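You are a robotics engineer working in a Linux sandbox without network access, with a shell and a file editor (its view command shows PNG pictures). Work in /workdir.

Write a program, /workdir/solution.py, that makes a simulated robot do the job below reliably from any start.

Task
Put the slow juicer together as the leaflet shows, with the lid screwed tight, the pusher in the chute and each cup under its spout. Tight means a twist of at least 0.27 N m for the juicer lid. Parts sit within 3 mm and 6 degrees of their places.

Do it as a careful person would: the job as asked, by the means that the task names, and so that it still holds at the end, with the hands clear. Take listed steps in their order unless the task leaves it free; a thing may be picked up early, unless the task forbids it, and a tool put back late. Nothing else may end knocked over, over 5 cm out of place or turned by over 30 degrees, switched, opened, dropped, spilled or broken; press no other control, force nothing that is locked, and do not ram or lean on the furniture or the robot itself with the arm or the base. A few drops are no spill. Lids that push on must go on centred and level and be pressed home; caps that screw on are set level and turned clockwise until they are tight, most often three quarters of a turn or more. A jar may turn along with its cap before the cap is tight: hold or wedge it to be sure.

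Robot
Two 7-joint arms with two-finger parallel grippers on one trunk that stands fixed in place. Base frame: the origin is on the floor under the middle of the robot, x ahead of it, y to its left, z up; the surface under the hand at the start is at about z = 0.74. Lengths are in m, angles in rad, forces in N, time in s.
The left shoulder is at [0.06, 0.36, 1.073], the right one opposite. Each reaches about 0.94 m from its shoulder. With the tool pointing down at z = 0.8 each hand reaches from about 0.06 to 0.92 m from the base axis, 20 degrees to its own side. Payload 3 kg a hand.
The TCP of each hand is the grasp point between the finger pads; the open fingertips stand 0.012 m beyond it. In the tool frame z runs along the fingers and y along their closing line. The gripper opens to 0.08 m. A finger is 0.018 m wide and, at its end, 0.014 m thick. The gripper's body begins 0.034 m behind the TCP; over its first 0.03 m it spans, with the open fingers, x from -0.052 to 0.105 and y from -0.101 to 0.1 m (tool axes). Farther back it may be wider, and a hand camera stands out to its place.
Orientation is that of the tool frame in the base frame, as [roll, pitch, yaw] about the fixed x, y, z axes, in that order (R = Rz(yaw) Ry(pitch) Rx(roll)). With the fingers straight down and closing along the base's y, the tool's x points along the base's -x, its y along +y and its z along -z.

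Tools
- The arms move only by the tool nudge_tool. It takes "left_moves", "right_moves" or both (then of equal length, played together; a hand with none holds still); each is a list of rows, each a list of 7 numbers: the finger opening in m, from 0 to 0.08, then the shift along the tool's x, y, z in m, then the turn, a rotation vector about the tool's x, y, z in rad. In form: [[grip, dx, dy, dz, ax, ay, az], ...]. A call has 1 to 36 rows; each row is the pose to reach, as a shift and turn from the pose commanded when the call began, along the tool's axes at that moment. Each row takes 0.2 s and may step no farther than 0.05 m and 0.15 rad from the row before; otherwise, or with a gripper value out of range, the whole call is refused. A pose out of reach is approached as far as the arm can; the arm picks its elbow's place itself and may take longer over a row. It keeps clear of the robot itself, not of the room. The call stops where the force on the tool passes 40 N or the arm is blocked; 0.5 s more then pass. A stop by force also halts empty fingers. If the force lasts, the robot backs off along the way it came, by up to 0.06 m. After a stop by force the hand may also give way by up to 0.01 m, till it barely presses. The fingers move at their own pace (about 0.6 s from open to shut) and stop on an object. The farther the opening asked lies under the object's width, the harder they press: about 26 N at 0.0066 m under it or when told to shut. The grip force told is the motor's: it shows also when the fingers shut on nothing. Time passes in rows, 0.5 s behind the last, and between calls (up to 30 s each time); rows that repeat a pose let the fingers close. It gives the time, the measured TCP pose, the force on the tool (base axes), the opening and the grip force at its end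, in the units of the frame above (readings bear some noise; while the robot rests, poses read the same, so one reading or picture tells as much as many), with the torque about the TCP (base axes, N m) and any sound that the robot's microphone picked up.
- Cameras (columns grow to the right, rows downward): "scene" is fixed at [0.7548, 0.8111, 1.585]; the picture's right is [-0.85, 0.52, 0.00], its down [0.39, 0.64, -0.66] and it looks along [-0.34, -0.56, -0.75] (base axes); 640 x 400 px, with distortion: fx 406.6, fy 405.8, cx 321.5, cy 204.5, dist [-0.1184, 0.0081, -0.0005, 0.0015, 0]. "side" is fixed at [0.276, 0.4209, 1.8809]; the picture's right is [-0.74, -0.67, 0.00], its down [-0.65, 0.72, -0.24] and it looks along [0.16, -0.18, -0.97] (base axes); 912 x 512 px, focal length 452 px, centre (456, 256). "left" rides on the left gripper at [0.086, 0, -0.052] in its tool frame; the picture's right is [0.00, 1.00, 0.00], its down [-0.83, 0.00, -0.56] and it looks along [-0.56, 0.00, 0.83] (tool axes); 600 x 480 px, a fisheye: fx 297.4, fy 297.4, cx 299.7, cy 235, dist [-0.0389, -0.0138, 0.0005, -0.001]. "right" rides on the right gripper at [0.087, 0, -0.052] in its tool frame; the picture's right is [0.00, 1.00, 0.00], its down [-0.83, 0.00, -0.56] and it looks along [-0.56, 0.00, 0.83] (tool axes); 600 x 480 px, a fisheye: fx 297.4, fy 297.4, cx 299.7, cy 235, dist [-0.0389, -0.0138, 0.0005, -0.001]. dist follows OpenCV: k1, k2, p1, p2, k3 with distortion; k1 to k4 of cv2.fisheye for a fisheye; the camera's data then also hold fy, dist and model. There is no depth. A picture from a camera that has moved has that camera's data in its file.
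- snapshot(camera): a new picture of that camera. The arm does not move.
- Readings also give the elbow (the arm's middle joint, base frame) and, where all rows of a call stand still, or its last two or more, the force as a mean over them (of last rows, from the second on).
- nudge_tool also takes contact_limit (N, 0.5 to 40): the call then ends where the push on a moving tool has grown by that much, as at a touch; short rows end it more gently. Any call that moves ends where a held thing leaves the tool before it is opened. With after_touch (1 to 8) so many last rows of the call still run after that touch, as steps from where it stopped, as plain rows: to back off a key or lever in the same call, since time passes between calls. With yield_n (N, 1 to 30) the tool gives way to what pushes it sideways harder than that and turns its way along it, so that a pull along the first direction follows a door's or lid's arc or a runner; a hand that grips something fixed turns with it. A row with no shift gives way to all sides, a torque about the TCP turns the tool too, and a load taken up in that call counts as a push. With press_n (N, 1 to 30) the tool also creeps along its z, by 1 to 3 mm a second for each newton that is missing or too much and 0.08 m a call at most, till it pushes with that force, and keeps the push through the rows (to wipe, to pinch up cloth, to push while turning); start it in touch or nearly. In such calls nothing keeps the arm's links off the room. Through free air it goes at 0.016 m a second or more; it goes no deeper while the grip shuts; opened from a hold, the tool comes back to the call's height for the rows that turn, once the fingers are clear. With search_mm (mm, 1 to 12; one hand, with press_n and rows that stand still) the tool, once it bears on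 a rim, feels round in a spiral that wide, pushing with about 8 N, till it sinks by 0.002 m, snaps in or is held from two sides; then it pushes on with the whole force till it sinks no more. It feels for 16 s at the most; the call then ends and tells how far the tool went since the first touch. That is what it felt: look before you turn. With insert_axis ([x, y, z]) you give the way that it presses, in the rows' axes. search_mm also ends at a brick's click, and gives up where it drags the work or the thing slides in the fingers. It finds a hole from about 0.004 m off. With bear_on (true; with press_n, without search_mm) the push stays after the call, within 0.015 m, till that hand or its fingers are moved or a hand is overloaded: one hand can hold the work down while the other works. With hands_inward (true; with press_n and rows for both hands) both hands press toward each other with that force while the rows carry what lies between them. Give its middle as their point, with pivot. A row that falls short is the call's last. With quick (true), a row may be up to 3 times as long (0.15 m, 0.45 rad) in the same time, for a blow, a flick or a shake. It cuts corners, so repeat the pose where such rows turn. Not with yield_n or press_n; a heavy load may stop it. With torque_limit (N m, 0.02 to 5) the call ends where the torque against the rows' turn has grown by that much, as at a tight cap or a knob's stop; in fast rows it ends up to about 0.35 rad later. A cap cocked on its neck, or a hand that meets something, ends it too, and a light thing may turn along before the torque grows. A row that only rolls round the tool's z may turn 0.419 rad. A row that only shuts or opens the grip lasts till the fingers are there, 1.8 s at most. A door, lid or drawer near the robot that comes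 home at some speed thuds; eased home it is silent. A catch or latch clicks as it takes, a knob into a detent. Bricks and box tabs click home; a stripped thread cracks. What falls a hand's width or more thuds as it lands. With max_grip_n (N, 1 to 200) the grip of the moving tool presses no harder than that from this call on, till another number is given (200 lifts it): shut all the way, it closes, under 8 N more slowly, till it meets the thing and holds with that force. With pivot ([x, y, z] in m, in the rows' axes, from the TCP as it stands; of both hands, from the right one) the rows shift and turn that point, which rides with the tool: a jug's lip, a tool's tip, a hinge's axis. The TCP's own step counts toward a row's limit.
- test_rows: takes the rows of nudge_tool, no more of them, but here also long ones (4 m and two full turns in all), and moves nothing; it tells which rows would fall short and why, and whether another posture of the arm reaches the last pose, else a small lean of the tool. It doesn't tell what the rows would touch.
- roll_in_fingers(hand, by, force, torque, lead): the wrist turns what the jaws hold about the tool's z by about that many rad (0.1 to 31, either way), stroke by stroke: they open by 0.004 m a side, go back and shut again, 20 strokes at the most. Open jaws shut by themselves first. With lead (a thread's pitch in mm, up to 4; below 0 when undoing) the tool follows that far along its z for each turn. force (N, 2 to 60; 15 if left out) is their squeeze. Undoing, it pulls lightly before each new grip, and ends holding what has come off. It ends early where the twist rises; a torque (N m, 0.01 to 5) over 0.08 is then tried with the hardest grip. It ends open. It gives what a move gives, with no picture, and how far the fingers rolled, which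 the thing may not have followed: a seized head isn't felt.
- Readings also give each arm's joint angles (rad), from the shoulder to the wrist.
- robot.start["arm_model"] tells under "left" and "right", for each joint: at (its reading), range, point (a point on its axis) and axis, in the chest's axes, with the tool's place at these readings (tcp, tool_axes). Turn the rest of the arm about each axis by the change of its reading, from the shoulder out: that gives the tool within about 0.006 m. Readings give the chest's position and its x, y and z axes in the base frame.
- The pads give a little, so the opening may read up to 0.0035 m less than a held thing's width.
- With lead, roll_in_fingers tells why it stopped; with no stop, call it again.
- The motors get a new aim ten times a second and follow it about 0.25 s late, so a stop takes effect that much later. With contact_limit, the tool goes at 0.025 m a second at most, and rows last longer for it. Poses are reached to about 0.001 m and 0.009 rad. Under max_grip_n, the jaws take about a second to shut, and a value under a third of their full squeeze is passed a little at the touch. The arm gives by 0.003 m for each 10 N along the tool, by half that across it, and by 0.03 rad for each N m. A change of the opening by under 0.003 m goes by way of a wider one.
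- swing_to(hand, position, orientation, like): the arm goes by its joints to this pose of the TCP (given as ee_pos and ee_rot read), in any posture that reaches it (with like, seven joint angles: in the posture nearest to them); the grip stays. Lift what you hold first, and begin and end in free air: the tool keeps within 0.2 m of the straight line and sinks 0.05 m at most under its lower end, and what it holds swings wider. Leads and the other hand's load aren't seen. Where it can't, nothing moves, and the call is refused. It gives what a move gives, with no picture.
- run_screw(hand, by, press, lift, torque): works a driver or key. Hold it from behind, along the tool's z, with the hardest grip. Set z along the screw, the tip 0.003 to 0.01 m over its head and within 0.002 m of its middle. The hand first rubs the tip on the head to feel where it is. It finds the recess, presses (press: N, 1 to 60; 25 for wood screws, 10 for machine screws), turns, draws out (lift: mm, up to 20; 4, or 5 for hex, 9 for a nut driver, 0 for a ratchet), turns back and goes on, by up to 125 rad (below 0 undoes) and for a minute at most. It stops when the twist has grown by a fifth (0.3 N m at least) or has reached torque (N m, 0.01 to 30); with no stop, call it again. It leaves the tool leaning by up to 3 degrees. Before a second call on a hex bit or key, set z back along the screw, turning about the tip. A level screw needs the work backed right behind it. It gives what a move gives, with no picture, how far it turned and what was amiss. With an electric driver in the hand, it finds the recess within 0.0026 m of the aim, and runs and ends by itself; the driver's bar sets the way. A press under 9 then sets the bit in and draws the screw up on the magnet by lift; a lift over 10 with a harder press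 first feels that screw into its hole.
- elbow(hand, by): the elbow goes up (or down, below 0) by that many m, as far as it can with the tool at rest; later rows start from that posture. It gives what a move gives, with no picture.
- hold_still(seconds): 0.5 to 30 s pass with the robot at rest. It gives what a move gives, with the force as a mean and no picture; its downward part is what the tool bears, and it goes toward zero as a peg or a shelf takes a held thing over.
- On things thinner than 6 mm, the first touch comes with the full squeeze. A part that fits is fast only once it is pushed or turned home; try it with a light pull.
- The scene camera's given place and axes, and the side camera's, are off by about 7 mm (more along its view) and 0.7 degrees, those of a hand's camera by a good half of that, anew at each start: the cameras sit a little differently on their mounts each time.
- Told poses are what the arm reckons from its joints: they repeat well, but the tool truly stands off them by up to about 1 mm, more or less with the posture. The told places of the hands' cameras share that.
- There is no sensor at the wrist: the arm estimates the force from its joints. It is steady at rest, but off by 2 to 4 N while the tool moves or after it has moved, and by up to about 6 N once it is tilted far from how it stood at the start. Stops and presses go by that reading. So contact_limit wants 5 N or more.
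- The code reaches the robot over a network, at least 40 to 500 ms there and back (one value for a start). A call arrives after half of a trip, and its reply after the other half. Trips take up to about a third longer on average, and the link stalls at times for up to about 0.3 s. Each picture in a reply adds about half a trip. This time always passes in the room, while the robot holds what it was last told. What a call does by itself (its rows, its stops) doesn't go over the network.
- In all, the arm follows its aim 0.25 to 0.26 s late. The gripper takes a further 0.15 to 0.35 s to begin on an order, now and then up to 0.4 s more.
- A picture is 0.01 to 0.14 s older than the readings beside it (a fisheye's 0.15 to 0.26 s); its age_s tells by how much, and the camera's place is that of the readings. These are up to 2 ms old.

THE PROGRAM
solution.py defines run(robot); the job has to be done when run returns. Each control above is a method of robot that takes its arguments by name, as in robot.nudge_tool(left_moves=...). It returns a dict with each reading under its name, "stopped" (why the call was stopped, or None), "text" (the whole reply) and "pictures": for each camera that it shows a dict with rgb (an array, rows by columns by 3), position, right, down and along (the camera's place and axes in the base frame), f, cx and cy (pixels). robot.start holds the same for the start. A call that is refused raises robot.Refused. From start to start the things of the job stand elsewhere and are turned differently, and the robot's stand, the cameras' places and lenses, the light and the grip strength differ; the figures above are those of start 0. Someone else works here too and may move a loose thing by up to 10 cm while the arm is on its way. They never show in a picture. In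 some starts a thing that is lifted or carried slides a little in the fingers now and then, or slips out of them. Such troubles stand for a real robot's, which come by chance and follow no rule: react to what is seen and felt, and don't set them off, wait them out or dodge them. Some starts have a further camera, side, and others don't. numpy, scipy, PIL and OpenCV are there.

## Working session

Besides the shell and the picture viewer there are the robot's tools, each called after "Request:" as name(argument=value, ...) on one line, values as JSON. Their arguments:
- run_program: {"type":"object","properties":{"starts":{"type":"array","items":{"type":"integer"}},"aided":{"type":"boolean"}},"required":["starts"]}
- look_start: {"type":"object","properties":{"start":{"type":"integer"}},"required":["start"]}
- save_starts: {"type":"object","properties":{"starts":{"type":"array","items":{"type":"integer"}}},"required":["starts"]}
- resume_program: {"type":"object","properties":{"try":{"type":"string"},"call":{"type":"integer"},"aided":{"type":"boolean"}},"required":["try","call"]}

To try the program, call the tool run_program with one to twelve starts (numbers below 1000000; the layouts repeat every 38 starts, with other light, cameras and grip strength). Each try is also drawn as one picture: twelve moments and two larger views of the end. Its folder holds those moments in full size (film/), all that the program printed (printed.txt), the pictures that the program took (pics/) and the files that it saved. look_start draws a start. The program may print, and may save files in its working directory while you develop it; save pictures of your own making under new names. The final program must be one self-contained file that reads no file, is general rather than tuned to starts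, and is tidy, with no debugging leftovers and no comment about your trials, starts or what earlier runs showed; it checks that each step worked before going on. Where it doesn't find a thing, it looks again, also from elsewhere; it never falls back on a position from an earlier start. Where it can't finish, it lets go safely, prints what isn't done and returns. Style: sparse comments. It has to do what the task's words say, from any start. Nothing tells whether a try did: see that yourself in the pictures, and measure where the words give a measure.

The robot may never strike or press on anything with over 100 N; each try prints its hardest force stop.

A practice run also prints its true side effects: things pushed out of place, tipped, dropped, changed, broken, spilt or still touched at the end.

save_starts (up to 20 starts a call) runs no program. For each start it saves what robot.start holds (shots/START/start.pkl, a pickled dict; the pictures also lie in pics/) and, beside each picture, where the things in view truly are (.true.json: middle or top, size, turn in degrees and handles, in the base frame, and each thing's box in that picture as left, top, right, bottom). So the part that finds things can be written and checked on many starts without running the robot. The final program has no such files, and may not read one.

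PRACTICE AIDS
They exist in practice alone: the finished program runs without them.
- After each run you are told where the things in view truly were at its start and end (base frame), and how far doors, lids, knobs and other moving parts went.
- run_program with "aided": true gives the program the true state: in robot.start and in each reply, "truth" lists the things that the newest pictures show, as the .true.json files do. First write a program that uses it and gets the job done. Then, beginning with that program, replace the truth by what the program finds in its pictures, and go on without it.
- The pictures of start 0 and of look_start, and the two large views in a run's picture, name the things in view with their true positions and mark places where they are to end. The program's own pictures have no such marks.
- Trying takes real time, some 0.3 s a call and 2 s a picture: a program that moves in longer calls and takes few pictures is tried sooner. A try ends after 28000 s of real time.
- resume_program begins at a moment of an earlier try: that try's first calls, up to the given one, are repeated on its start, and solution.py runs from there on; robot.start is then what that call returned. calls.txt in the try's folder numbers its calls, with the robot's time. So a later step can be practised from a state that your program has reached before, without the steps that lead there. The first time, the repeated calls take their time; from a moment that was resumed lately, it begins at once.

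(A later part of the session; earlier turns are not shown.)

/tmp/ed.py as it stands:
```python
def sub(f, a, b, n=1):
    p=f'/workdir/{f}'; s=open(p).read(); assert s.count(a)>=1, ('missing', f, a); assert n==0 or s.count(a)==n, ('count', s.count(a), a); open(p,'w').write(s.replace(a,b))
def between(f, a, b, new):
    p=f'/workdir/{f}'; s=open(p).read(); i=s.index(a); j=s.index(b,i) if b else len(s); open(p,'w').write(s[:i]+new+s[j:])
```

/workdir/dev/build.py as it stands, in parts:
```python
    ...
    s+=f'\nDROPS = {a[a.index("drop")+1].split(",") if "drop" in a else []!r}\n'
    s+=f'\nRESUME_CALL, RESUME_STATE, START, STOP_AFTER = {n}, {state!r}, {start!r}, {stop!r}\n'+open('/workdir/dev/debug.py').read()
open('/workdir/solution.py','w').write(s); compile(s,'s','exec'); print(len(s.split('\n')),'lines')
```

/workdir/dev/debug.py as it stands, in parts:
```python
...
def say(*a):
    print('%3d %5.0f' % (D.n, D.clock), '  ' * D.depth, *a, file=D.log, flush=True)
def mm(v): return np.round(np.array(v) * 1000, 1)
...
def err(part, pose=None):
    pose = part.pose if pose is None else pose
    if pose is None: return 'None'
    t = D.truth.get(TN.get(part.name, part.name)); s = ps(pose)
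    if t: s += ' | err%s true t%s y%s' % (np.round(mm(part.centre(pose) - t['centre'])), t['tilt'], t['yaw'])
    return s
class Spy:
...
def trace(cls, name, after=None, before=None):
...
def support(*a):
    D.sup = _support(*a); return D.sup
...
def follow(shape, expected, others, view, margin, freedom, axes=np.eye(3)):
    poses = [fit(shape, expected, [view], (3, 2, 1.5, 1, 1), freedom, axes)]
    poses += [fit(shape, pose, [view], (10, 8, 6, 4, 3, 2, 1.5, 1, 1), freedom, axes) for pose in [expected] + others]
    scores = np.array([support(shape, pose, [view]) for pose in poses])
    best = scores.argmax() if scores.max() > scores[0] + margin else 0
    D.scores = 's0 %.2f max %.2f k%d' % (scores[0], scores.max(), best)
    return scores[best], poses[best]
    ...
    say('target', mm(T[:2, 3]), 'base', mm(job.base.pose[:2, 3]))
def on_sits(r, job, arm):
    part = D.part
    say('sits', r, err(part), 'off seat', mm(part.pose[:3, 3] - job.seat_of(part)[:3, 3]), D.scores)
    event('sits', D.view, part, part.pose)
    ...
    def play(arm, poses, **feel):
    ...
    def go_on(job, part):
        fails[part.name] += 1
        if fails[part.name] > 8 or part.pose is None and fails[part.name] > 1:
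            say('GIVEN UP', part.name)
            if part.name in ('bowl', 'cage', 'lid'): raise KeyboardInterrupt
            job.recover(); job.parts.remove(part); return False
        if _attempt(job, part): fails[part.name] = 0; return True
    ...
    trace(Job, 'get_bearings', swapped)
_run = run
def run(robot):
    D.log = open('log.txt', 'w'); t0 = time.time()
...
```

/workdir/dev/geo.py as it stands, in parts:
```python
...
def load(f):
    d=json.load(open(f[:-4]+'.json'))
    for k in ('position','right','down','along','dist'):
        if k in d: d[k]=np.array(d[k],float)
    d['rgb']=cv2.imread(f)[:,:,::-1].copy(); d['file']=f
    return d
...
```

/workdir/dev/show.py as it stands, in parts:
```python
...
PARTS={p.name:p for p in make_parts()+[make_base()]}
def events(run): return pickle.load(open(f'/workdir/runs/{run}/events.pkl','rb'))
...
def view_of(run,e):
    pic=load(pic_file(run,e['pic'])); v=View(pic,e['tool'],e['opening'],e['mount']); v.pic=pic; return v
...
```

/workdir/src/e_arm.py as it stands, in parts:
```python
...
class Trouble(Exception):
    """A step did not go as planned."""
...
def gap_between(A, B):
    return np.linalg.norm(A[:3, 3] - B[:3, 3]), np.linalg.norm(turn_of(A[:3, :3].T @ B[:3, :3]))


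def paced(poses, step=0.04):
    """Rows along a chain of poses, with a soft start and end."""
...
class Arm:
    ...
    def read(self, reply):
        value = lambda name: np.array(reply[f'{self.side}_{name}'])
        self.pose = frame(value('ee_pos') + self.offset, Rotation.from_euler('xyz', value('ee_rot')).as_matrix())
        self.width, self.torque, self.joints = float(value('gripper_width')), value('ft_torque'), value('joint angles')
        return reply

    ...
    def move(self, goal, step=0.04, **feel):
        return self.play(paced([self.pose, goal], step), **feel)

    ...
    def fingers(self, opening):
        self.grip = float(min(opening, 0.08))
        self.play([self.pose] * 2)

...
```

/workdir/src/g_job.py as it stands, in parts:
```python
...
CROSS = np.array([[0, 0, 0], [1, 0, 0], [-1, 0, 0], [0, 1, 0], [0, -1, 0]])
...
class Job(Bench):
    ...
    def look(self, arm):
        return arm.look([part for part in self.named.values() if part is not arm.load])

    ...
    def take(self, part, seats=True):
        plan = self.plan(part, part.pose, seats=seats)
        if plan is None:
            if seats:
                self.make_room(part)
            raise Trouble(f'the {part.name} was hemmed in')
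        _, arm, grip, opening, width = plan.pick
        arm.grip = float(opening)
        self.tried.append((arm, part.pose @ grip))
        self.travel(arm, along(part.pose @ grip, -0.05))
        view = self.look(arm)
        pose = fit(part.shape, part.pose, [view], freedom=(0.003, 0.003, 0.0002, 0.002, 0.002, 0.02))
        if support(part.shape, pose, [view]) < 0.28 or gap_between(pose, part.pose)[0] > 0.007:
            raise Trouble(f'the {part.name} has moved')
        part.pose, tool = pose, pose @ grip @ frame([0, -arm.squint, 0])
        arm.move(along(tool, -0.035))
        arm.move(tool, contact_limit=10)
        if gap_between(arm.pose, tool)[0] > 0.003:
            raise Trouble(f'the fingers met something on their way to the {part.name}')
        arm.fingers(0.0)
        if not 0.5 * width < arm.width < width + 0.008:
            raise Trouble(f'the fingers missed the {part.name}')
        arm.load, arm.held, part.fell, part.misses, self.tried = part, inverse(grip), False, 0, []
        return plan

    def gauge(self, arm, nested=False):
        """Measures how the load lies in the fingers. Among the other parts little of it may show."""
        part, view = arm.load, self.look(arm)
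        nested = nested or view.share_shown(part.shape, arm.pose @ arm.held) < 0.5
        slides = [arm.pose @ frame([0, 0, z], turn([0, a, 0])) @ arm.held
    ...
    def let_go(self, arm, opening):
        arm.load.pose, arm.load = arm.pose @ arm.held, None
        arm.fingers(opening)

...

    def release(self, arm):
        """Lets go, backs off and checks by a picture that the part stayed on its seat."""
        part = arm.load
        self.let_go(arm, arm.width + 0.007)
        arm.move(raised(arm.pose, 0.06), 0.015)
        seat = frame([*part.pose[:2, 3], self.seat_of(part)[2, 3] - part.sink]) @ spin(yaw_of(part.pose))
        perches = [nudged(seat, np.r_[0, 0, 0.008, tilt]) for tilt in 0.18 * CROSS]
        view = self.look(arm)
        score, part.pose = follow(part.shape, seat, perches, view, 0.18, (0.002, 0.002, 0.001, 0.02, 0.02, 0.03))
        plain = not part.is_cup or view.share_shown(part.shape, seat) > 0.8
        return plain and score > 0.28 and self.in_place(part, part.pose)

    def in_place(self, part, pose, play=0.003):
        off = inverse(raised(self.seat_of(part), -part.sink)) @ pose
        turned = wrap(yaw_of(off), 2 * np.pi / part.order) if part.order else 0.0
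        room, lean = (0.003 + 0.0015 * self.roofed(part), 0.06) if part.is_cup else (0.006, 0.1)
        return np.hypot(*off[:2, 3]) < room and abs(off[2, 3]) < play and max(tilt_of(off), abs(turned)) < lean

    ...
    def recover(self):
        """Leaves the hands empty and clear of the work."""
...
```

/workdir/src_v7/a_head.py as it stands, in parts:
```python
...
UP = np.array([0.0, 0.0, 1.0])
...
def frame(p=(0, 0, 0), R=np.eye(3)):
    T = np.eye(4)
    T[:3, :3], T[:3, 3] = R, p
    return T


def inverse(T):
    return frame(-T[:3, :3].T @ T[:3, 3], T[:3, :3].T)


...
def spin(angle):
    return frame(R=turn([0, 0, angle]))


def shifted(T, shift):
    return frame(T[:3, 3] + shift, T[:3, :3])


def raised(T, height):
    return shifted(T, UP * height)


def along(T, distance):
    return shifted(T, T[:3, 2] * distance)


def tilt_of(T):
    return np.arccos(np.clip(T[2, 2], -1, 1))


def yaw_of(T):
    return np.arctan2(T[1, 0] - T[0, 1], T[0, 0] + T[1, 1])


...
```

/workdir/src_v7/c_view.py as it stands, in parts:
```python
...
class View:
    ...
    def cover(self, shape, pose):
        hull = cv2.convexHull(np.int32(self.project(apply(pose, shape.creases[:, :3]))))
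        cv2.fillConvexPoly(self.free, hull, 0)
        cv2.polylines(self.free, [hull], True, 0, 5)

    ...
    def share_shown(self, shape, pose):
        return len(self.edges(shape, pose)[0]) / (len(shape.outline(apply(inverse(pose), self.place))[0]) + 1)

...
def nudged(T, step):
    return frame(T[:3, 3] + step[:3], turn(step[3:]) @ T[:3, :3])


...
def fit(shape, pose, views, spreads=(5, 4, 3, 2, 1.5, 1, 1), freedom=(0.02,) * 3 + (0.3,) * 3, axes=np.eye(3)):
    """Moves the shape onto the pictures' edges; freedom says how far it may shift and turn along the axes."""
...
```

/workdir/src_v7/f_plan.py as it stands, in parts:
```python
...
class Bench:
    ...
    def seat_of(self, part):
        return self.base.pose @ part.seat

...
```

View /workdir/v/a.png

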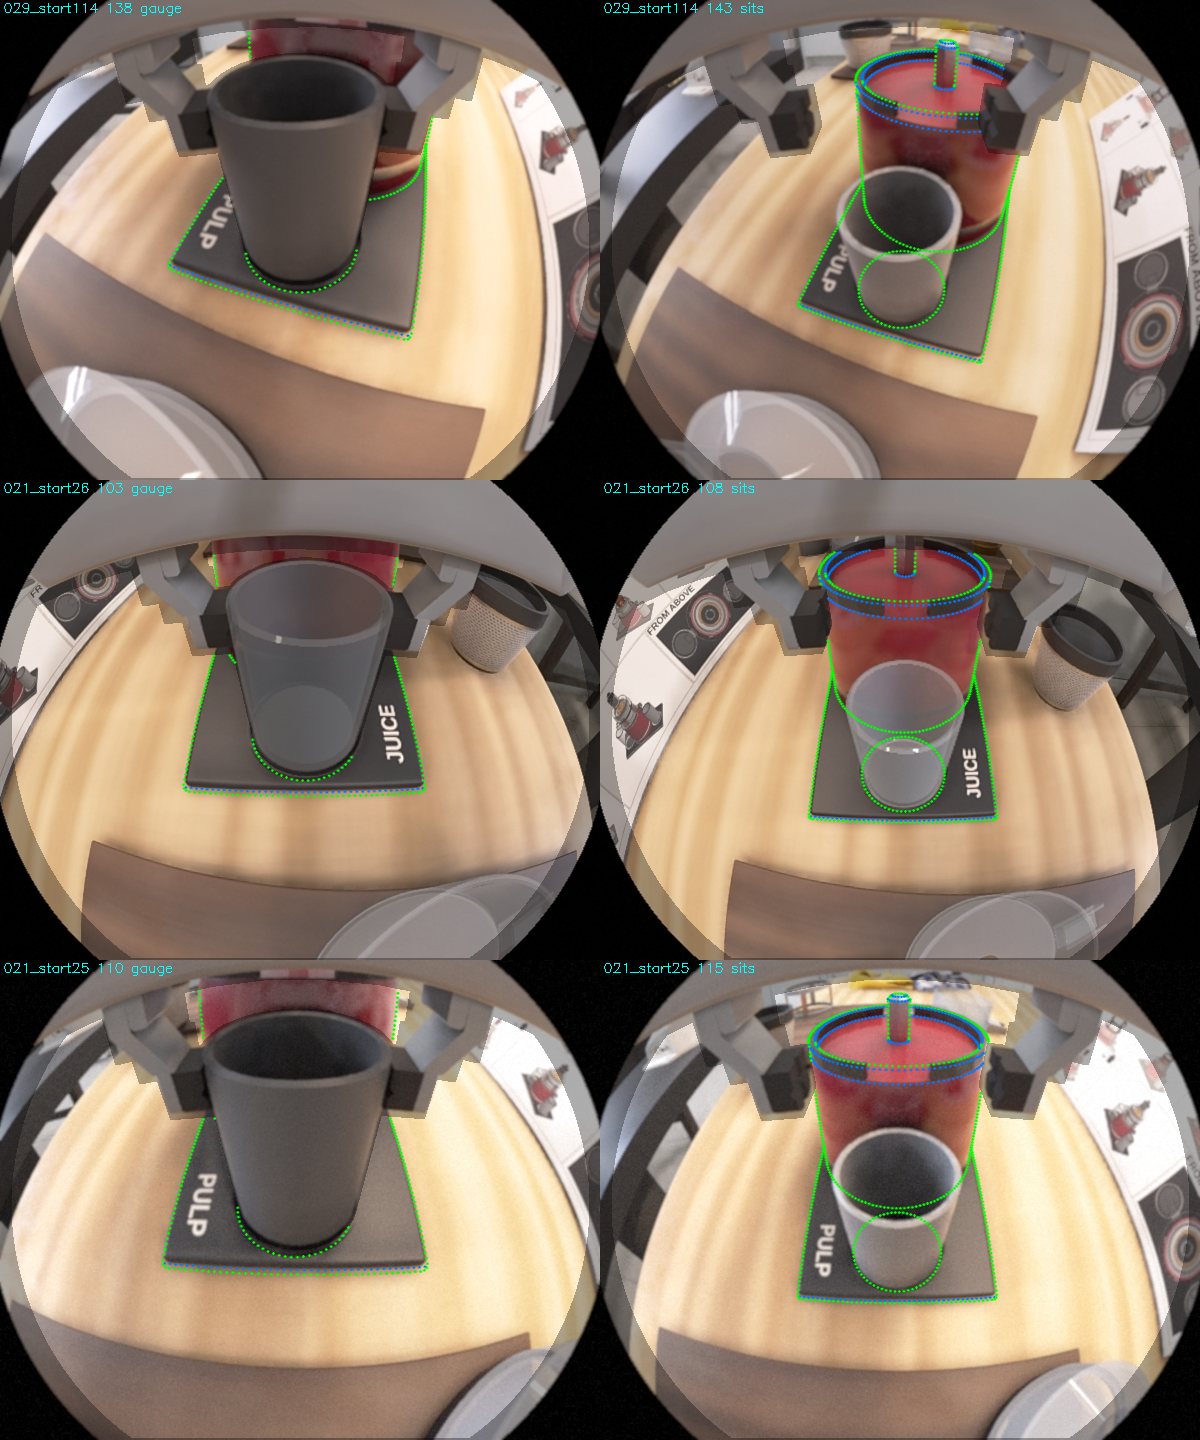

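```bash
cd /workdir/dev; cat > t_cupfit3.py <<'E'
from show import *
from multiprocessing import Pool
base=PARTS['base']
R=pickle.load(open('cupfit.pkl','rb'))
FR=(0.001, 0.001, 1e-4, 1e-4, 1e-4, 0.002); SP=(3,2,1.5,1,1)
body = [(0, 6), (60, 6), (54.9, 105.4), (54.9, 113.6), (50.9, 113.6), (50.9, 105.4), (6.4, 105.4), (6.4, 134.4),(4.3, 137), (0, 137)]
def one(r):
    run,name=r['run'],r['name']; ev=events(run); st=pickle.load(open(f'/workdir/runs/{run}/states.pkl','rb'))
    B00=st['juice cup'][1]['poses']['base']; cup=PARTS[name]
    gs=[e for e in ev if e['kind']=='gauge' and e['name']==name and e['pic']<r['pic']]
    s=[e for e in ev if e['kind']=='sits' and e['pic']==r['pic']][0]
    out=dict(r); out['G']={}
    for tag,e in (('N',gs[-1]),('H',gs[-2])):
        v=view_of(run,e); v.cover(cup.shape,e['pose']); C=gs[-1]['pose']
        off=lambda B:(C-B@cup.seat)[:2,3]*1000
        one=fit(base.shape,B00,[v],SP,FR)
        many=[fit(base.shape,shifted(B00,[0,d,0]),[v],(1.5,1,1,1),FR) for d in (-0.002,0,0.002)]
        best=max(many,key=lambda B:support(base.shape,B,[v]))
        out['G'].update({tag+' bearings':off(B00),tag+' one':off(one),tag+' twice':off(fit(base.shape,fit(base.shape,one,[v],SP,FR),[v],SP,FR)),tag+' many':off(best)})
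    v=view_of(run,s); Bs=fit(base.shape,B00,[v],SP+SP,(0.003,0.003,1e-4,1e-4,1e-4,0.002))
    out['G']['sitsbase']=(gs[-1]['pose']-Bs@cup.seat)[:2,3]*1000
    out['G']['dBs']=(Bs-B00)[:2,3]*1000
    out['cupz']=gs[-1]['pose'][2,3]*1000-748; out['cuptilt']=gs[-1]['pose'][:2,2]
    return out
if __name__=='__main__':
    with Pool(2) as p: Q=p.map(one,[r for r in R if 'T' in r and np.abs(r['T']).max()<6],4)
    pickle.dump(Q,open('cupfit3.pkl','wb'))
    for name in ('juice cup','pulp cup'):
        q=[r for r in Q if r['name']==name]; T=np.array([r['T'] for r in q]); print(name,len(q),'z %.2f sd %.2f'%(np.mean([r['cupz'] for r in q]),np.std([r['cupz'] for r in q])))
        for k in q[0]['G']:
            d=np.array([r['G'][k] for r in q])-(T if k!='dBs' else 0)
            print('   %-12s'%k,'mean %5.2f %5.2f'%tuple(d.mean(0)),'sd %.2f %.2f'%tuple(d.std(0)),'max',np.round(np.sort(np.linalg.norm(d,axis=1))[-5:],1))
E
time OMP_NUM_THREADS=1 python3 t_cupfit3.py
```

```text
juice cup 77 z 0.71 sd 0.40
   N bearings   mean  0.13  0.38 sd 0.96 0.93 max [2.5 2.5 2.9 2.9 3.1]
   N one        mean  0.07  0.77 sd 0.62 0.67 max [2.1 2.1 2.2 2.6 2.8]
   N twice      mean  0.07  0.78 sd 0.62 0.70 max [2.1 2.2 2.2 2.6 2.8]
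   N many       mean  0.06  0.77 sd 0.62 0.87 max [2.2 2.5 2.6 2.8 3. ]
   H bearings   mean  0.13  0.38 sd 0.96 0.93 max [2.5 2.5 2.9 2.9 3.1]
   H one        mean  0.07  0.73 sd 0.63 0.74 max [2.1 2.2 2.2 2.5 2.9]
   H twice      mean  0.06  0.73 sd 0.63 0.75 max [2.1 2.2 2.2 2.5 2.9]
   H many       mean  0.07  0.85 sd 0.62 0.74 max [2.2 2.5 2.5 2.6 2.9]
   sitsbase     mean  0.08  0.47 sd 0.63 0.65 max [1.8 1.9 2.  2.  3. ]
   dBs          mean  0.07 -0.08 sd 0.73 0.70 max [1.7 1.7 1.8 1.9 2. ]
pulp cup 77 z 0.83 sd 0.34
   N bearings   mean -0.31 -0.25 sd 0.68 0.77 max [1.8 1.8 1.9 2.  2.5]
   N one        mean -0.24 -0.90 sd 0.64 0.86 max [2.2 2.4 2.5 2.6 2.9]
   N twice      mean -0.23 -0.91 sd 0.63 0.87 max [2.2 2.4 2.6 2.6 3. ]
   N many       mean -0.23 -0.87 sd 0.64 0.87 max [2.2 2.3 2.4 2.5 2.9]
   H bearings   mean -0.31 -0.25 sd 0.68 0.77 max [1.8 1.8 1.9 2.  2.5]
   H one        mean -0.27 -0.86 sd 0.64 0.84 max [2.3 2.4 2.5 2.8 2.9]
   H twice      mean -0.25 -0.88 sd 0.63 0.84 max [2.3 2.5 2.6 2.8 2.9]
   H many       mean -0.26 -0.87 sd 0.65 0.86 max [2.3 2.5 2.6 2.8 2.9]
   sitsbase     mean -0.31 -0.55 sd 0.57 0.75 max [1.9 2.  2.  2.3 2.3]
   dBs          mean  0.03  0.30 sd 0.35 0.44 max [1.  1.1 1.2 1.3 1.9]
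real	0m26.068s
user	0m49.494s
sys	0m1.286s
```

```bash
cd /workdir; cp -r src src_v8; python3 - <<'E'
exec(open('/tmp/ed.py').read())
f='src/g_job.py'
sub(f,'''        arm.move(along(tool, -0.035))
        arm.move(tool, contact_limit=10)
        if gap_between(arm.pose, tool)[0] > 0.003:
            raise Trouble(f'the fingers met something on their way to the {part.name}')
        arm.fingers(0.0)
        if not 0.5 * width < arm.width < width + 0.008:
            raise Trouble(f'the fingers missed the {part.name}')
        arm.load, arm.held, part.fell, part.misses, self.tried = part, inverse(grip), False, 0, []
        return plan
''','''        arm.move(along(tool, -0.035))
        self.grasp(arm, part, tool, width)
        arm.held, part.fell, part.misses, self.tried = inverse(grip), False, 0, []
        return plan

    def grasp(self, arm, part, tool, width):
        arm.move(tool, contact_limit=10)
        if gap_between(arm.pose, tool)[0] > 0.003:
            raise Trouble(f'the fingers met something on their way to the {part.name}')
        arm.fingers(0.0)
        if not 0.5 * width < arm.width < width + 0.008:
            raise Trouble(f'the fingers missed the {part.name}')
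        arm.load = part
''')
between(f,'    def release(self, arm):','    def in_place(','''    def release(self, arm, corrections=2):
        """Lets go, backs off and checks by a picture that the part stayed on its seat. A cup off its mark is shifted."""
        part, tool, width = arm.load, arm.pose, arm.width
        self.let_go(arm, width + 0.007)
        arm.move(raised(arm.pose, 0.06), 0.015)
        seat = frame([*part.pose[:2, 3], self.seat_of(part)[2, 3] - part.sink]) @ spin(yaw_of(part.pose))
        perches = [nudged(seat, np.r_[0, 0, 0.008, tilt]) for tilt in 0.18 * CROSS]
        view = self.look(arm)
        score, part.pose = follow(part.shape, seat, perches, view, 0.18, (0.002, 0.002, 0.001, 0.02, 0.02, 0.03))
        if score < 0.28 or part.is_cup and view.share_shown(part.shape, seat) < 0.8:
            return False
        if part.is_cup and tilt_of(part.pose) < 0.06 and abs(part.pose[2, 3] - seat[2, 3]) < 0.003:
            shift = self.way_to_mark(part, view)
            if corrections and 0.0016 < np.linalg.norm(shift) < 0.006:
                self.grasp(arm, part, tool, width)
                arm.held = inverse(tool) @ part.pose
                arm.play(paced([arm.pose, raised(tool, 0.005), shifted(tool, shift + UP * 0.005)], 0.004))
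                arm.move(shifted(tool, shift - UP * 0.003), 0.004, contact_limit=8)
                return self.release(arm, corrections - 1)
        return self.in_place(part, part.pose)

    def way_to_mark(self, cup, view):
        """Measures a standing cup against the base, which it hid while it was held."""
        base, spreads, level = self.base, (3, 2, 1.5, 1, 1, 1), (0.003, 0.003, 1e-5, 1e-4, 1e-4, 0.002)
        base.pose = fit(base.shape, base.pose, [view], spreads, level)
        seat = self.seat_of(cup)
        cup.pose = fit(cup.shape, frame([*cup.pose[:2, 3], seat[2, 3]]), [view], spreads, level)
        return (seat - cup.pose)[:3, 3]

''')
sub('dev/build.py','''    s+=f'\\nSWAP''','''    s+=f'\\nSKEW = {"skew" in a}\\n'
    s+=f'\\nSWAP''')
sub('dev/debug.py','''_run = run
''','''trace(Job, 'way_to_mark', lambda r, job, cup, view: say('mark', mm(r), err(cup), 'base', err(job.base)))
if SKEW:
    _target = Job.target; skews = {}
    def target(job, part, view):
        T = _target(job, part, view)
        if part.is_cup:
            g = np.random.default_rng(); a = g.uniform(0, 7); s = skews.setdefault(part.name, g.uniform(0.002, 0.0035) * np.array([np.cos(a), np.sin(a), 0]))
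            say('SKEW', mm(s)); return shifted(T, s)
        return T
    Job.target = target
if STOP_AFTER:
    _attempt3 = Job.attempt
    def stopping(job, part):
        if part.name == STOP_AFTER:
            job.recover(); raise Trouble('stop')
        return _attempt3(job, part)
    Job.attempt = stopping
_run = run
''')
sub('dev/debug.py','def on_sits(r, job, arm):','def on_sits(r, job, arm, *a):')
E
python3 dev/build.py skew stop bowl; awk 'length>125' src/*.py
```

```text
1895 lines
```

Request:
run_program(starts=[179], aided=true)

```text
start 179: the program ran to its end; ended at 281 s after 163 calls; force stops 0; side effects: none; picture: runs/043_start179/film.png
truly, at the start (base frame, m): juice cup middle [0.334, 0.116, 0.779], turned -7.0 degrees; pulp cup middle [0.273, -0.202, 0.779], turned -99.0 degrees; juicer bowl middle [0.558, 0.418, 0.777], turned -121.0 degrees; shaft seal middle [0.367, -0.451, 0.745], turned 111.0 degrees; wiper cage middle [0.306, 0.448, 0.782], turned 16.0 degrees; sieve basket middle [0.266, 0.187, 0.775], turned 168.0 degrees; auger middle [0.493, -0.503, 0.768], turned 52.0 degrees; pusher middle [0.237, -0.325, 0.758], turned 89.0 degrees; juicer lid middle [0.554, -0.214, 0.804], turned -79.0 degrees; slow juicer leaflet middle [0.767, 0.06, 0.873], turned -98.0 degrees; slow juicer base middle [0.465, 0.05, 0.808], turned -90.0 degrees; juicer basket board middle [0.418, 0.378, 0.745], turned -92.0 degrees; short shaft roller middle [0.839, -0.147, 1.436], turned -90.0 degrees; bearing block middle [0.745, 0.327, 1.419], turned -90.0 degrees; roller board middle [0.875, -0.245, 1.435], turned -90.0 degrees; juicer lid board middle [0.451, -0.277, 0.745], turned -91.0 degrees
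truly, at the end (base frame, m): juice cup middle [0.465, 0.141, 0.787], turned -63.0 degrees; pulp cup middle [0.466, -0.043, 0.787], turned 126.0 degrees; juicer bowl middle [0.558, 0.418, 0.777], turned -121.0 degrees; shaft seal middle [0.367, -0.451, 0.745], turned 111.0 degrees; wiper cage middle [0.306, 0.448, 0.782], turned 16.0 degrees; sieve basket middle [0.266, 0.187, 0.775], turned 168.0 degrees; auger middle [0.493, -0.503, 0.768], turned 52.0 degrees; pusher middle [0.237, -0.325, 0.758], turned 89.0 degrees; juicer lid middle [0.554, -0.214, 0.804], turned -79.0 degrees
bowl: stop
bowl: stop
bowl: stop
bowl: stop
bowl: stop
bowl: stop
bowl: stop
bowl: stop
bowl: stop
bowl: stop
bowl: stop
bowl: stop
bowl: stop
bowl: stop
Stopped: the bowl could not be put in its place. Not done: bowl, seal, cage, sieve, auger, lid, pusher
```

```bash
cd /workdir; sed -n '/===== juice/,$p' runs/043_start179/log.txt | cut -c1-210 | grep -v 'TROUBLE in attempt'
```

```text
 72    98  ===== juice cup
 89   158    refresh juice cup True p[334.5 117.4  -0.1] t0.0 y2 | err[ 0.  1. -0.] true t0 y-7.0
 89   158    seen juice cup p[334.5 117.4  -0.1] t0.0 y2 | err[ 0.  1. -0.] true t0 y-7.0 merit [0.73, 0.73]
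 89   158    gloom 0.21
 89   158    plan ('0.7', 'left', 'p[334. 117.  70.] lean0 y-34', 'seat', 'p[465. 144.  78.] lean0 y-90')
 95   168    took juice cup p[334.5 117.4  -0. ] t0.0 y2 pre 0.70 w 54.2 q [ 0.84  0.12 -0.1   2.81  0.06  0.21  0.1 ]
 99   175    gauge p[465.1 179.   26.4] t0.9 y-53 | err[0. 2. 0.] true t0 y-63.0 slid [ 0.7  0.4 -0.4] [  3. -15.  -8.] s0 0.71 max 0.72 k0 w 54.2
 99   175    target [465.9 143.5] base [465.9  50.5]
 99   175    SKEW [-3.1 -0.4  0. ]
101   177    gauge p[462.8 142.9  15.1] t0.3 y-53 | err[1. 2. 0.] true t1 y-63.0 slid [ 1.   0.3 -0.5] [  3. -14.  -5.] s0 0.78 max 0.78 k0 w 54.2
101   177    target [465.9 143.8] base [465.9  50.8]
101   177    SKEW [-3.1 -0.4  0. ]
102   179    .  {'contact_limit': 8} z78.4 F [-2.8, 0.9, 6.8] T [-0.01, -0.33, 0.06] w 0.0542 
103   179    gaugeN p[464.2 142.7   8.8] t0.1 y-53 | err[1. 2. 1.] true t0 y-63.0 slid [ 1.   0.3 -0.5] [  2. -14.  -4.] s0 0.79 max 0.79 k0 w 54.2
103   179    pressed True proud 0.8
106   183    mark [ 1.4  1.5 -0. ] p[464.2 142.3   8. ] t0.0 y0 | err[ 0.  1. -0.] true t0 y-63.0 base p[465.6  50.8  -0. ] t0.0 y0 | err[1. 1. 0.] true t0 y-90.0
110   191    .  {'contact_limit': 8} z78.6 F [-1.5, 2.5, -0.3] T [-0.17, -0.25, 0.08] w 0.0542 stopped in row 4 (left hand): CONTACT
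113   194    mark [-0.3  1.4 -0. ] p[466.  142.6   8. ] t0.0 y0 | err[ 1.  2. -0.] true t0 y-63.0 base p[465.8  50.9  -0. ] t0.0 y0 | err[1. 1. 0.] true t0 y-90.0
113   194    sits True p[466.  142.6   8. ] t0.0 y0 | err[ 1.  2. -0.] true t0 y-63.0 off seat [ 0.3 -1.4  0. ] s0 0.83 max 0.83 k0
113   194    sits True p[466.  142.6   8. ] t0.0 y0 | err[ 1.  2. -0.] true t0 y-63.0 off seat [ 0.3 -1.4  0. ] s0 0.83 max 0.83 k0
113   194  ===== pulp cup
131   226    refresh pulp cup True p[ 273.2 -201.5    0.2] t0.0 y8 | err[0. 0. 0.] true t0 y-99.0
131   226    seen pulp cup p[ 273.2 -201.5    0.2] t0.0 y8 | err[0. 0. 0.] true t0 y-99.0 merit [0.79, 0.64]
131   226    plan ('3.8', 'right', 'p[ 273. -202.   73.] lean31 y44', 'seat', 'p[466. -42.  81.] lean31 y-90')
138   240    took pulp cup p[ 271.9 -201.8    0.1] t0.0 y8 pre 0.78 w 55.3 q [ 0.64  0.08  0.02  2.78 -0.08  0.81 -0.04]
142   248    gauge p[466.3 -75.5  27.7] t0.5 y-127 | err[0. 2. 1.] true t0 y126.0 slid [ 1.1  0.1 -1.9] [ 2. 10.  7.] s0 0.69 max 0.69 k0 w 55.3
142   248    target [465.8 -41.6] base [465.8  51.4]
142   248    SKEW [ 2.8 -0.3  0. ]
144   250    gauge p[468.4 -41.3  15.4] t0.4 y-127 | err[0. 1. 0.] true t0 y126.0 slid [ 1.1  0.1 -1.9] [ 2. 17.  8.] s0 0.70 max 0.70 k0 w 55.3
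144   250    target [465.7 -41.3] base [465.8  51.7]
144   250    SKEW [ 2.8 -0.3  0. ]
145   252    .  {'contact_limit': 8} z79.9 F [1.9, 0.4, 2.2] T [-0.08, 0.18, 0.27] w 0.0553 stopped in row 5 (right hand): CONTACT
146   252    gaugeN p[468.1 -41.5   9.2] t0.2 y-127 | err[0. 1. 1.] true t0 y126.0 slid [ 1.1  0.1 -1.9] [ 3. 12. 10.] s0 0.64 max 0.64 k0 w 55.3
146   252    pressed True proud 1.1
149   256    mark [-2.3  0.4 -0. ] p[467.8 -42.2   8.1] t0.0 y-0 | err[-0.  1.  0.] true t0 y126.0 base p[465.6  51.2   0.1] t0.0 y-0 | err[1. 1. 1.] true t0 y-90.0
153   264    .  {'contact_limit': 8} z80.3 F [1.8, 0.1, -0.2] T [0.1, 0.14, 0.27] w 0.0552 stopped in row 4 (right hand): CONTACT
156   267    mark [-0.2  0.1 -0. ] p[466.2 -41.9   8.1] t0.0 y0 | err[0. 1. 0.] true t0 y126.0 base p[466.   51.2   0.1] t0.0 y-0 | err[1. 1. 1.] true t0 y-90.0
156   267    sits True p[466.2 -41.9   8.1] t0.0 y0 | err[0. 1. 0.] true t0 y126.0 off seat [ 0.2 -0.1  0. ] s0 0.74 max 0.74 k0
156   267    sits True p[466.2 -41.9   8.1] t0.0 y0 | err[0. 1. 0.] true t0 y126.0 off seat [ 0.2 -0.1  0. ] s0 0.74 max 0.74 k0
163   281  END real 378 cpu 57
```

```bash
cd /workdir; python3 - <<'E'
import pickle, numpy as np
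np.set_printoptions(suppress=True,precision=1,linewidth=200)
C=pickle.load(open('runs/043_start179/calls.pkl','rb'))
for n,name,k,r in C:
    if 99<n<114 or 143<n<157:
        side='left' if 'left_moves' in k else 'right'
        rows=np.array(k[side+'_moves'])
        print(n,len(rows),'last',rows[-1]*1000,'->',np.array(r[side+'_ee_pos'])*1000,np.array(r[side+'_ee_rot'])*1000,'F',r[side+'_ft_force'],(r['stopped'] or '')[:20])
E
```

```text
100 5 last [  0.  -36.8  -3.   11.4  -9.8  13.2  -0.1] -> [461.6 140.4 824.8] [3133.  -14. 1576.] F [-2.3, 0.8, 0.0] 
102 5 last [ 0.   0.3  0.3 10.2  5.1  0.2  0.1] -> [463.4 140.3 818.4] [3138.  -10. 1578.] F [-2.8, 0.9, 6.8] 
104 2 last [61.2  0.   0.   0.   0.   0.   0. ] -> [463.4 140.3 818.4] [3138.  -10. 1578.] F [-3.1, -0.1, -0.1] 
105 6 last [ 61.2   0.6   0.2 -60.    0.    0.    0. ] -> [461.9 140.3 874.4] [3138.  -10. 1576.] F [-2.4, 0.2, 0.3] 
107 4 last [61.2 -0.2  1.2 56.1 -0.6  0.1 -0.3] -> [463.7 142.1 818.8] [3138.  -11. 1578.] F [-1.6, 0.7, -0.3] 
108 2 last [0. 0. 0. 0. 0. 0. 0.] -> [463.6 142.1 818.8] [3138.  -10. 1576.] F [-1.8, 1.0, -0.2] 
109 4 last [ 0.   0.1  1.4 -4.8  0.7  1.2 -1.3] -> [464.7 141.  823.3] [3138.  -10. 1576.] F [-1.4, 1.3, -0.9] 
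110 4 last [ 0.   1.1  0.3  7.7  0.7  1.2 -1.3] -> [465.6 142.9 818.6] [3138.  -10. 1578.] F [-1.5, 2.5, -0.3] stopped in row 4 (le
111 2 last [61.2  0.   0.   0.   0.   0.   0. ] -> [465.4 142.2 818.6] [3138.  -10. 1578.] F [-1.7, 2.1, -0.5] 
112 6 last [ 61.2   0.6   0.2 -60.    0.    0.    0. ] -> [465.3 142.1 879.1] [3138.  -10. 1576.] F [-1.8, -0.1, -0.6] 
145 5 last [ 0.  -5.   0.1  9.  -0.  -7.7 -0.1] -> [467.2 -42.4 819.9] [3133. -531. 1573.] F [1.9, 0.4, 2.2] stopped in row 5 (ri
147 2 last [62.3  0.   0.   0.   0.   0.   0. ] -> [467.3 -42.4 819.9] [3133. -531. 1573.] F [1.7, 0.2, 2.5] 
148 6 last [ 62.3  30.4   0.4 -51.7   0.    0.    0. ] -> [467.4 -42.2 879.3] [3135. -531. 1573.] F [2.6, 0.1, 2.2] 
150 4 last [ 62.3 -30.4  -0.3  51.2  -0.3   0.1  -0.2] -> [467.7 -42.6 820.5] [3133. -531. 1573.] F [3.5, 0.2, 1.9] 
151 2 last [0. 0. 0. 0. 0. 0. 0.] -> [467.6 -42.6 820.4] [3133. -531. 1573.] F [3.3, 0.5, 2.1] 
152 4 last [ 0.   2.5 -2.4 -3.3  0.9 -0.1  2.2] -> [464.9 -42.7 824.3] [3135. -531. 1573.] F [3.0, 0.2, -0.7] 
153 4 last [ 0.  -3.4  0.2  7.  -1.1 -0.1  2.2] -> [465.6 -42.6 820.3] [3133. -531. 1573.] F [1.8, 0.1, -0.2] stopped in row 4 (ri
154 2 last [62.2  0.   0.   0.   0.   0.   0. ] -> [465.7 -42.3 820.5] [3138. -525. 1569.] F [2.0, -0.5, 0.6] 
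155 6 last [ 62.2  30.1   0.2 -51.9   0.    0.    0. ] -> [465.3 -42.2 880.6] [3138. -525. 1569.] F [1.7, 2.0, 0.7] 
```

```bash
cd /workdir; python3 - <<'E'
exec(open('/tmp/ed.py').read())
f='src/g_job.py'
sub(f,'''                self.grasp(arm, part, tool, width)
                arm.held = inverse(tool) @ part.pose
                arm.play(paced([arm.pose, raised(tool, 0.005), shifted(tool, shift + UP * 0.005)], 0.004))
                arm.move(shifted(tool, shift - UP * 0.003), 0.004, contact_limit=8)
''','''                self.grasp(arm, part, tool, width)
                self.hop(arm, tool, shift)
''')
sub(f,'corrections=2','corrections=3')
sub(f,'''    def in_place(''','''    def hop(self, arm, tool, shift):
        """Shifts a cup that was let go at this tool pose. The new grip has drawn it along the closing line only."""
        drawn = tool[:3, 1] * (tool[:3, 1] @ (arm.pose - tool)[:3, 3])
        arm.held, goal = inverse(arm.pose) @ shifted(arm.load.pose, drawn), shifted(arm.pose, shift - drawn)
        way = [arm.pose, raised(arm.pose, 0.007), raised(goal, 0.007), raised(goal, -0.003)]
        arm.play(paced(way, 0.003), contact_limit=8)

    def in_place(''')
sub('dev/debug.py',"job.recover(); raise Trouble('stop')","raise KeyboardInterrupt")
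E
python3 dev/build.py skew stop bowl; awk 'length>125' src/*.py
```

```text
1900 lines
```

Request:
run_program(starts=[179,114,26,25,40,89], aided=true)

```text
start 179: the program ran to its end; ended at 278 s after 162 calls; force stops 0; side effects: none; picture: runs/044_start179/film.png
truly, at the start (base frame, m): juice cup middle [0.334, 0.116, 0.779], turned -7.0 degrees; pulp cup middle [0.273, -0.202, 0.779], turned -99.0 degrees; juicer bowl middle [0.558, 0.418, 0.777], turned -121.0 degrees; shaft seal middle [0.367, -0.451, 0.745], turned 111.0 degrees; wiper cage middle [0.306, 0.448, 0.782], turned 16.0 degrees; sieve basket middle [0.266, 0.187, 0.775], turned 168.0 degrees; auger middle [0.493, -0.503, 0.768], turned 52.0 degrees; pusher middle [0.237, -0.325, 0.758], turned 89.0 degrees; juicer lid middle [0.554, -0.214, 0.804], turned -79.0 degrees; slow juicer leaflet middle [0.767, 0.06, 0.873], turned -98.0 degrees; slow juicer base middle [0.465, 0.05, 0.808], turned -90.0 degrees; juicer basket board middle [0.418, 0.378, 0.745], turned -92.0 degrees; short shaft roller middle [0.839, -0.147, 1.436], turned -90.0 degrees; bearing block middle [0.745, 0.327, 1.419], turned -90.0 degrees; roller board middle [0.875, -0.245, 1.435], turned -90.0 degrees; juicer lid board middle [0.451, -0.277, 0.745], turned -91.0 degrees
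truly, at the end (base frame, m): juice cup middle [0.465, 0.142, 0.787], turned -56.0 degrees; pulp cup middle [0.466, -0.043, 0.787], turned 128.0 degrees; juicer bowl middle [0.558, 0.418, 0.777], turned -121.0 degrees; shaft seal middle [0.367, -0.451, 0.745], turned 111.0 degrees; wiper cage middle [0.306, 0.448, 0.782], turned 16.0 degrees; sieve basket middle [0.282, 0.204, 0.776], turned -175.0 degrees; auger middle [0.493, -0.503, 0.768], turned 52.0 degrees; pusher middle [0.237, -0.325, 0.758], turned 89.0 degrees; juicer lid middle [0.554, -0.214, 0.804], turned -79.0 degrees; slow juicer base middle [0.465, 0.05, 0.808], turned -90.0 degrees; juicer lid board middle [0.451, -0.277, 0.745], turned -91.0 degrees; slow juicer leaflet middle [0.767, 0.06, 0.873], turned -98.0 degrees; juicer basket board middle [0.418, 0.378, 0.745], turned -92.0 degrees

start 114: the program ran to its end; ended at 249 s after 146 calls; force stops 0; side effects: none; picture: runs/044_start114/film.png
truly, at the start (base frame, m): juice cup middle [0.412, 0.205, 0.779], turned 163.0 degrees; pulp cup middle [0.461, -0.335, 0.784], turned 4.0 degrees; juicer bowl middle [0.588, 0.519, 0.777], turned -108.0 degrees; shaft seal middle [0.597, -0.292, 0.756], turned -62.0 degrees; wiper cage middle [0.397, 0.506, 0.782], turned -108.0 degrees; sieve basket middle [0.401, 0.344, 0.789], turned -49.0 degrees; auger middle [0.689, -0.273, 0.782], turned -69.0 degrees; pusher middle [0.365, -0.332, 0.774], turned -109.0 degrees; juicer lid middle [0.544, -0.141, 0.804], turned 81.0 degrees; juicer basket board middle [0.518, 0.414, 0.745], turned -97.0 degrees; juicer lid board middle [0.518, -0.183, 0.745], turned -93.0 degrees; slow juicer base middle [0.565, 0.1, 0.808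], turned -90.0 degrees; slow juicer leaflet middle [0.83, 0.116, 0.873], turned -95.0 degrees
truly, at the end (base frame, m): juice cup middle [0.565, 0.192, 0.787], turned 121.0 degrees; pulp cup middle [0.565, 0.008, 0.787], turned 86.0 degrees; juicer bowl middle [0.588, 0.519, 0.777], turned -108.0 degrees; shaft seal middle [0.597, -0.292, 0.756], turned -62.0 degrees; wiper cage middle [0.397, 0.506, 0.782], turned -108.0 degrees; sieve basket middle [0.401, 0.344, 0.789], turned -49.0 degrees; auger middle [0.689, -0.273, 0.782], turned -69.0 degrees; pusher middle [0.365, -0.332, 0.774], turned -109.0 degrees; juicer lid middle [0.544, -0.141, 0.804], turned 81.0 degrees; slow juicer base middle [0.565, 0.1, 0.808], turned -90.0 degrees; juicer lid board middle [0.518, -0.183, 0.745], turned -93.0 degrees; slow juicer leaflet middle [0.83, 0.116, 0.873], turned -95.0 degrees; juicer basket board middle [0.518, 0.414, 0.745], turned -97.0 degrees

start 26: the program ran to its end; ended at 256 s after 152 calls; force stops 0; side effects: none; picture: runs/044_start26/film.png
truly, at the start (base frame, m): juice cup middle [0.689, -0.257, 0.79], turned 38.0 degrees; pulp cup middle [0.921, -0.373, 0.779], turned -127.0 degrees; juicer bowl middle [0.715, 0.183, 0.777], turned 10.0 degrees; shaft seal middle [0.84, -0.616, 0.745], turned -91.0 degrees; wiper cage middle [0.631, 0.333, 0.782], turned 13.0 degrees; sieve basket middle [0.612, -0.044, 0.778], turned 140.0 degrees; auger middle [0.623, -0.352, 0.793], turned -132.0 degrees; pusher middle [0.867, -0.506, 0.774], turned -131.0 degrees; juicer lid middle [0.815, -0.287, 0.804], turned -90.0 degrees; slow juicer base middle [0.765, -0.05, 0.808], turned -90.0 degrees; juicer basket board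 middle [0.741, 0.26, 0.745], turned -95.0 degrees
truly, at the end (base frame, m): juice cup middle [0.765, 0.042, 0.787], turned 106.0 degrees; pulp cup middle [0.763, -0.144, 0.787], turned -18.0 degrees; juicer bowl middle [0.715, 0.183, 0.777], turned 10.0 degrees; wiper cage middle [0.631, 0.333, 0.782], turned 13.0 degrees; sieve basket middle [0.612, -0.044, 0.778], turned 140.0 degrees; auger middle [0.623, -0.352, 0.793], turned -132.0 degrees; pusher middle [0.867, -0.506, 0.774], turned -131.0 degrees; juicer lid middle [0.815, -0.287, 0.804], turned -90.0 degrees; slow juicer base middle [0.765, -0.05, 0.808], turned -90.0 degrees; juicer lid board middle [0.74, -0.342, 0.745], turned -90.0 degrees; slow juicer leaflet middle [1.086, -0.014, 0.873], turned -103.0 degrees; juicer basket board middle [0.741, 0.26, 0.745], turned -95.0 degrees

start 25: the program ran to its end; ended at 210 s after 134 calls; force stops 0; side effects: none; picture: runs/044_start25/film.png
truly, at the start (base frame, m): juice cup middle [0.408, -0.163, 0.779], turned 52.0 degrees; pulp cup middle [0.56, -0.435, 0.79], turned -150.0 degrees; juicer bowl middle [0.668, 0.264, 0.776], turned -5.0 degrees; shaft seal middle [0.508, -0.644, 0.745], turned 44.0 degrees; wiper cage middle [0.394, 0.338, 0.782], turned 5.0 degrees; sieve basket middle [0.397, 0.115, 0.789], turned -26.0 degrees; auger middle [0.681, -0.458, 0.793], turned 176.0 degrees; pusher middle [0.361, -0.443, 0.774], turned -154.0 degrees; juicer lid middle [0.666, -0.287, 0.804], turned -10.0 degrees; slow juicer base middle [0.565, -0.05, 0.808], turned -90.0 degrees; juicer lid board middle [0.535, -0.353, 0.745], turned -90.0 degrees; juicer basket board middle [0.506, 0.229, 0.745], turned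 -91.0 degrees
truly, at the end (base frame, m): juice cup middle [0.565, 0.043, 0.787], turned 60.0 degrees; pulp cup middle [0.566, -0.143, 0.787], turned -84.0 degrees; juicer bowl middle [0.668, 0.264, 0.776], turned -5.0 degrees; shaft seal middle [0.508, -0.644, 0.745], turned 44.0 degrees; wiper cage middle [0.394, 0.338, 0.782], turned 5.0 degrees; sieve basket middle [0.397, 0.115, 0.789], turned -26.0 degrees; auger middle [0.681, -0.458, 0.793], turned 176.0 degrees; pusher middle [0.361, -0.443, 0.774], turned -154.0 degrees; juicer lid middle [0.666, -0.287, 0.804], turned -10.0 degrees; slow juicer base middle [0.565, -0.05, 0.808], turned -90.0 degrees; juicer lid board middle [0.535, -0.353, 0.745], turned -90.0 degrees; slow juicer leaflet middle [0.882, -0.05, 0.873], turned -89.0 degrees; juicer basket board middle [0.506, 0.229, 0.745], turned -91.0 degrees

start 40: the program ran to its end; ended at 336 s after 208 calls; force stops 0; side effects: none; picture: runs/044_start40/film.png
truly, at the start (base frame, m): juice cup middle [0.431, -0.127, 0.779], turned 161.0 degrees; pulp cup middle [0.432, -0.44, 0.79], turned -108.0 degrees; juicer bowl middle [0.657, 0.268, 0.777], turned 17.0 degrees; shaft seal middle [0.77, -0.415, 0.745], turned -43.0 degrees; wiper cage middle [0.428, 0.271, 0.782], turned 55.0 degrees; sieve basket middle [0.46, 0.099, 0.789], turned -40.0 degrees; auger middle [0.701, -0.623, 0.768], turned -170.0 degrees; pusher middle [0.57, -0.458, 0.785], turned -147.0 degrees; juicer lid middle [0.658, -0.329, 0.804], turned -69.0 degrees; juicer lid board middle [0.557, -0.415, 0.745], turned -86.0 degrees; juicer basket board middle [0.552, 0.189, 0.745], turned -91.0 degrees; slow juicer base middle [0.615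, -0.1, 0.808], turned -90.0 degrees
truly, at the end (base frame, m): juice cup middle [0.616, -0.008, 0.787], turned 121.0 degrees; pulp cup middle [0.615, -0.192, 0.787], turned -60.0 degrees; juicer bowl middle [0.657, 0.268, 0.777], turned 17.0 degrees; shaft seal middle [0.77, -0.415, 0.745], turned -43.0 degrees; wiper cage middle [0.428, 0.271, 0.782], turned 55.0 degrees; sieve basket middle [0.46, 0.099, 0.789], turned -40.0 degrees; auger middle [0.701, -0.623, 0.768], turned -170.0 degrees; pusher middle [0.57, -0.458, 0.785], turned -147.0 degrees; juicer lid middle [0.658, -0.329, 0.804], turned -69.0 degrees; slow juicer base middle [0.615, -0.1, 0.808], turned -90.0 degrees; juicer lid board middle [0.557, -0.415, 0.745], turned -86.0 degrees; slow juicer leaflet middle [0.882, -0.073, 0.873], turned -82.0 degrees; juicer basket board middle [0.552, 0.189, 0.745], turned -91.0 degrees
juice cup: the juice cup has moved
juice cup: the juice cup slipped out of the fingers

start 89: the program ran to its end; ended at 248 s after 142 calls; force stops 0; side effects: none; picture: runs/044_start89/film.png
truly, at the start (base frame, m): juice cup middle [0.351, -0.26, 0.79], turned 92.0 degrees; pulp cup middle [0.677, -0.374, 0.779], turned 170.0 degrees; juicer bowl middle [0.62, 0.291, 0.777], turned 38.0 degrees; shaft seal middle [0.329, -0.349, 0.754], turned 145.0 degrees; wiper cage middle [0.364, 0.323, 0.782], turned 114.0 degrees; sieve basket middle [0.37, 0.093, 0.778], turned -80.0 degrees; auger middle [0.414, -0.503, 0.793], turned -137.0 degrees; pusher middle [0.301, -0.523, 0.774], turned 144.0 degrees; juicer lid middle [0.523, -0.295, 0.804], turned -16.0 degrees; slow juicer base middle [0.515, -0.05, 0.808], turned -90.0 degrees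; juicer lid board middle [0.482, -0.378, 0.745], turned -94.0 degrees; juicer basket board middle [0.504, 0.252, 0.745], turned -92.0 degrees
truly, at the end (base frame, m): juice cup middle [0.515, 0.043, 0.787], turned 131.0 degrees; pulp cup middle [0.514, -0.142, 0.787], turned -118.0 degrees; juicer bowl middle [0.62, 0.291, 0.777], turned 38.0 degrees; shaft seal middle [0.329, -0.349, 0.754], turned 145.0 degrees; wiper cage middle [0.364, 0.323, 0.782], turned 114.0 degrees; sieve basket middle [0.37, 0.093, 0.778], turned -80.0 degrees; auger middle [0.414, -0.503, 0.793], turned -137.0 degrees; pusher middle [0.301, -0.523, 0.774], turned 144.0 degrees; juicer lid middle [0.523, -0.295, 0.804], turned -16.0 degrees; slow juicer base middle [0.515, -0.05, 0.808], turned -90.0 degrees; juicer lid board middle [0.482, -0.378, 0.745], turned -94.0 degrees; slow juicer leaflet middle [0.835, -0.052, 0.873], turned -92.0 degrees; juicer basket board middle [0.504, 0.252, 0.745], turned -92.0 degrees
```

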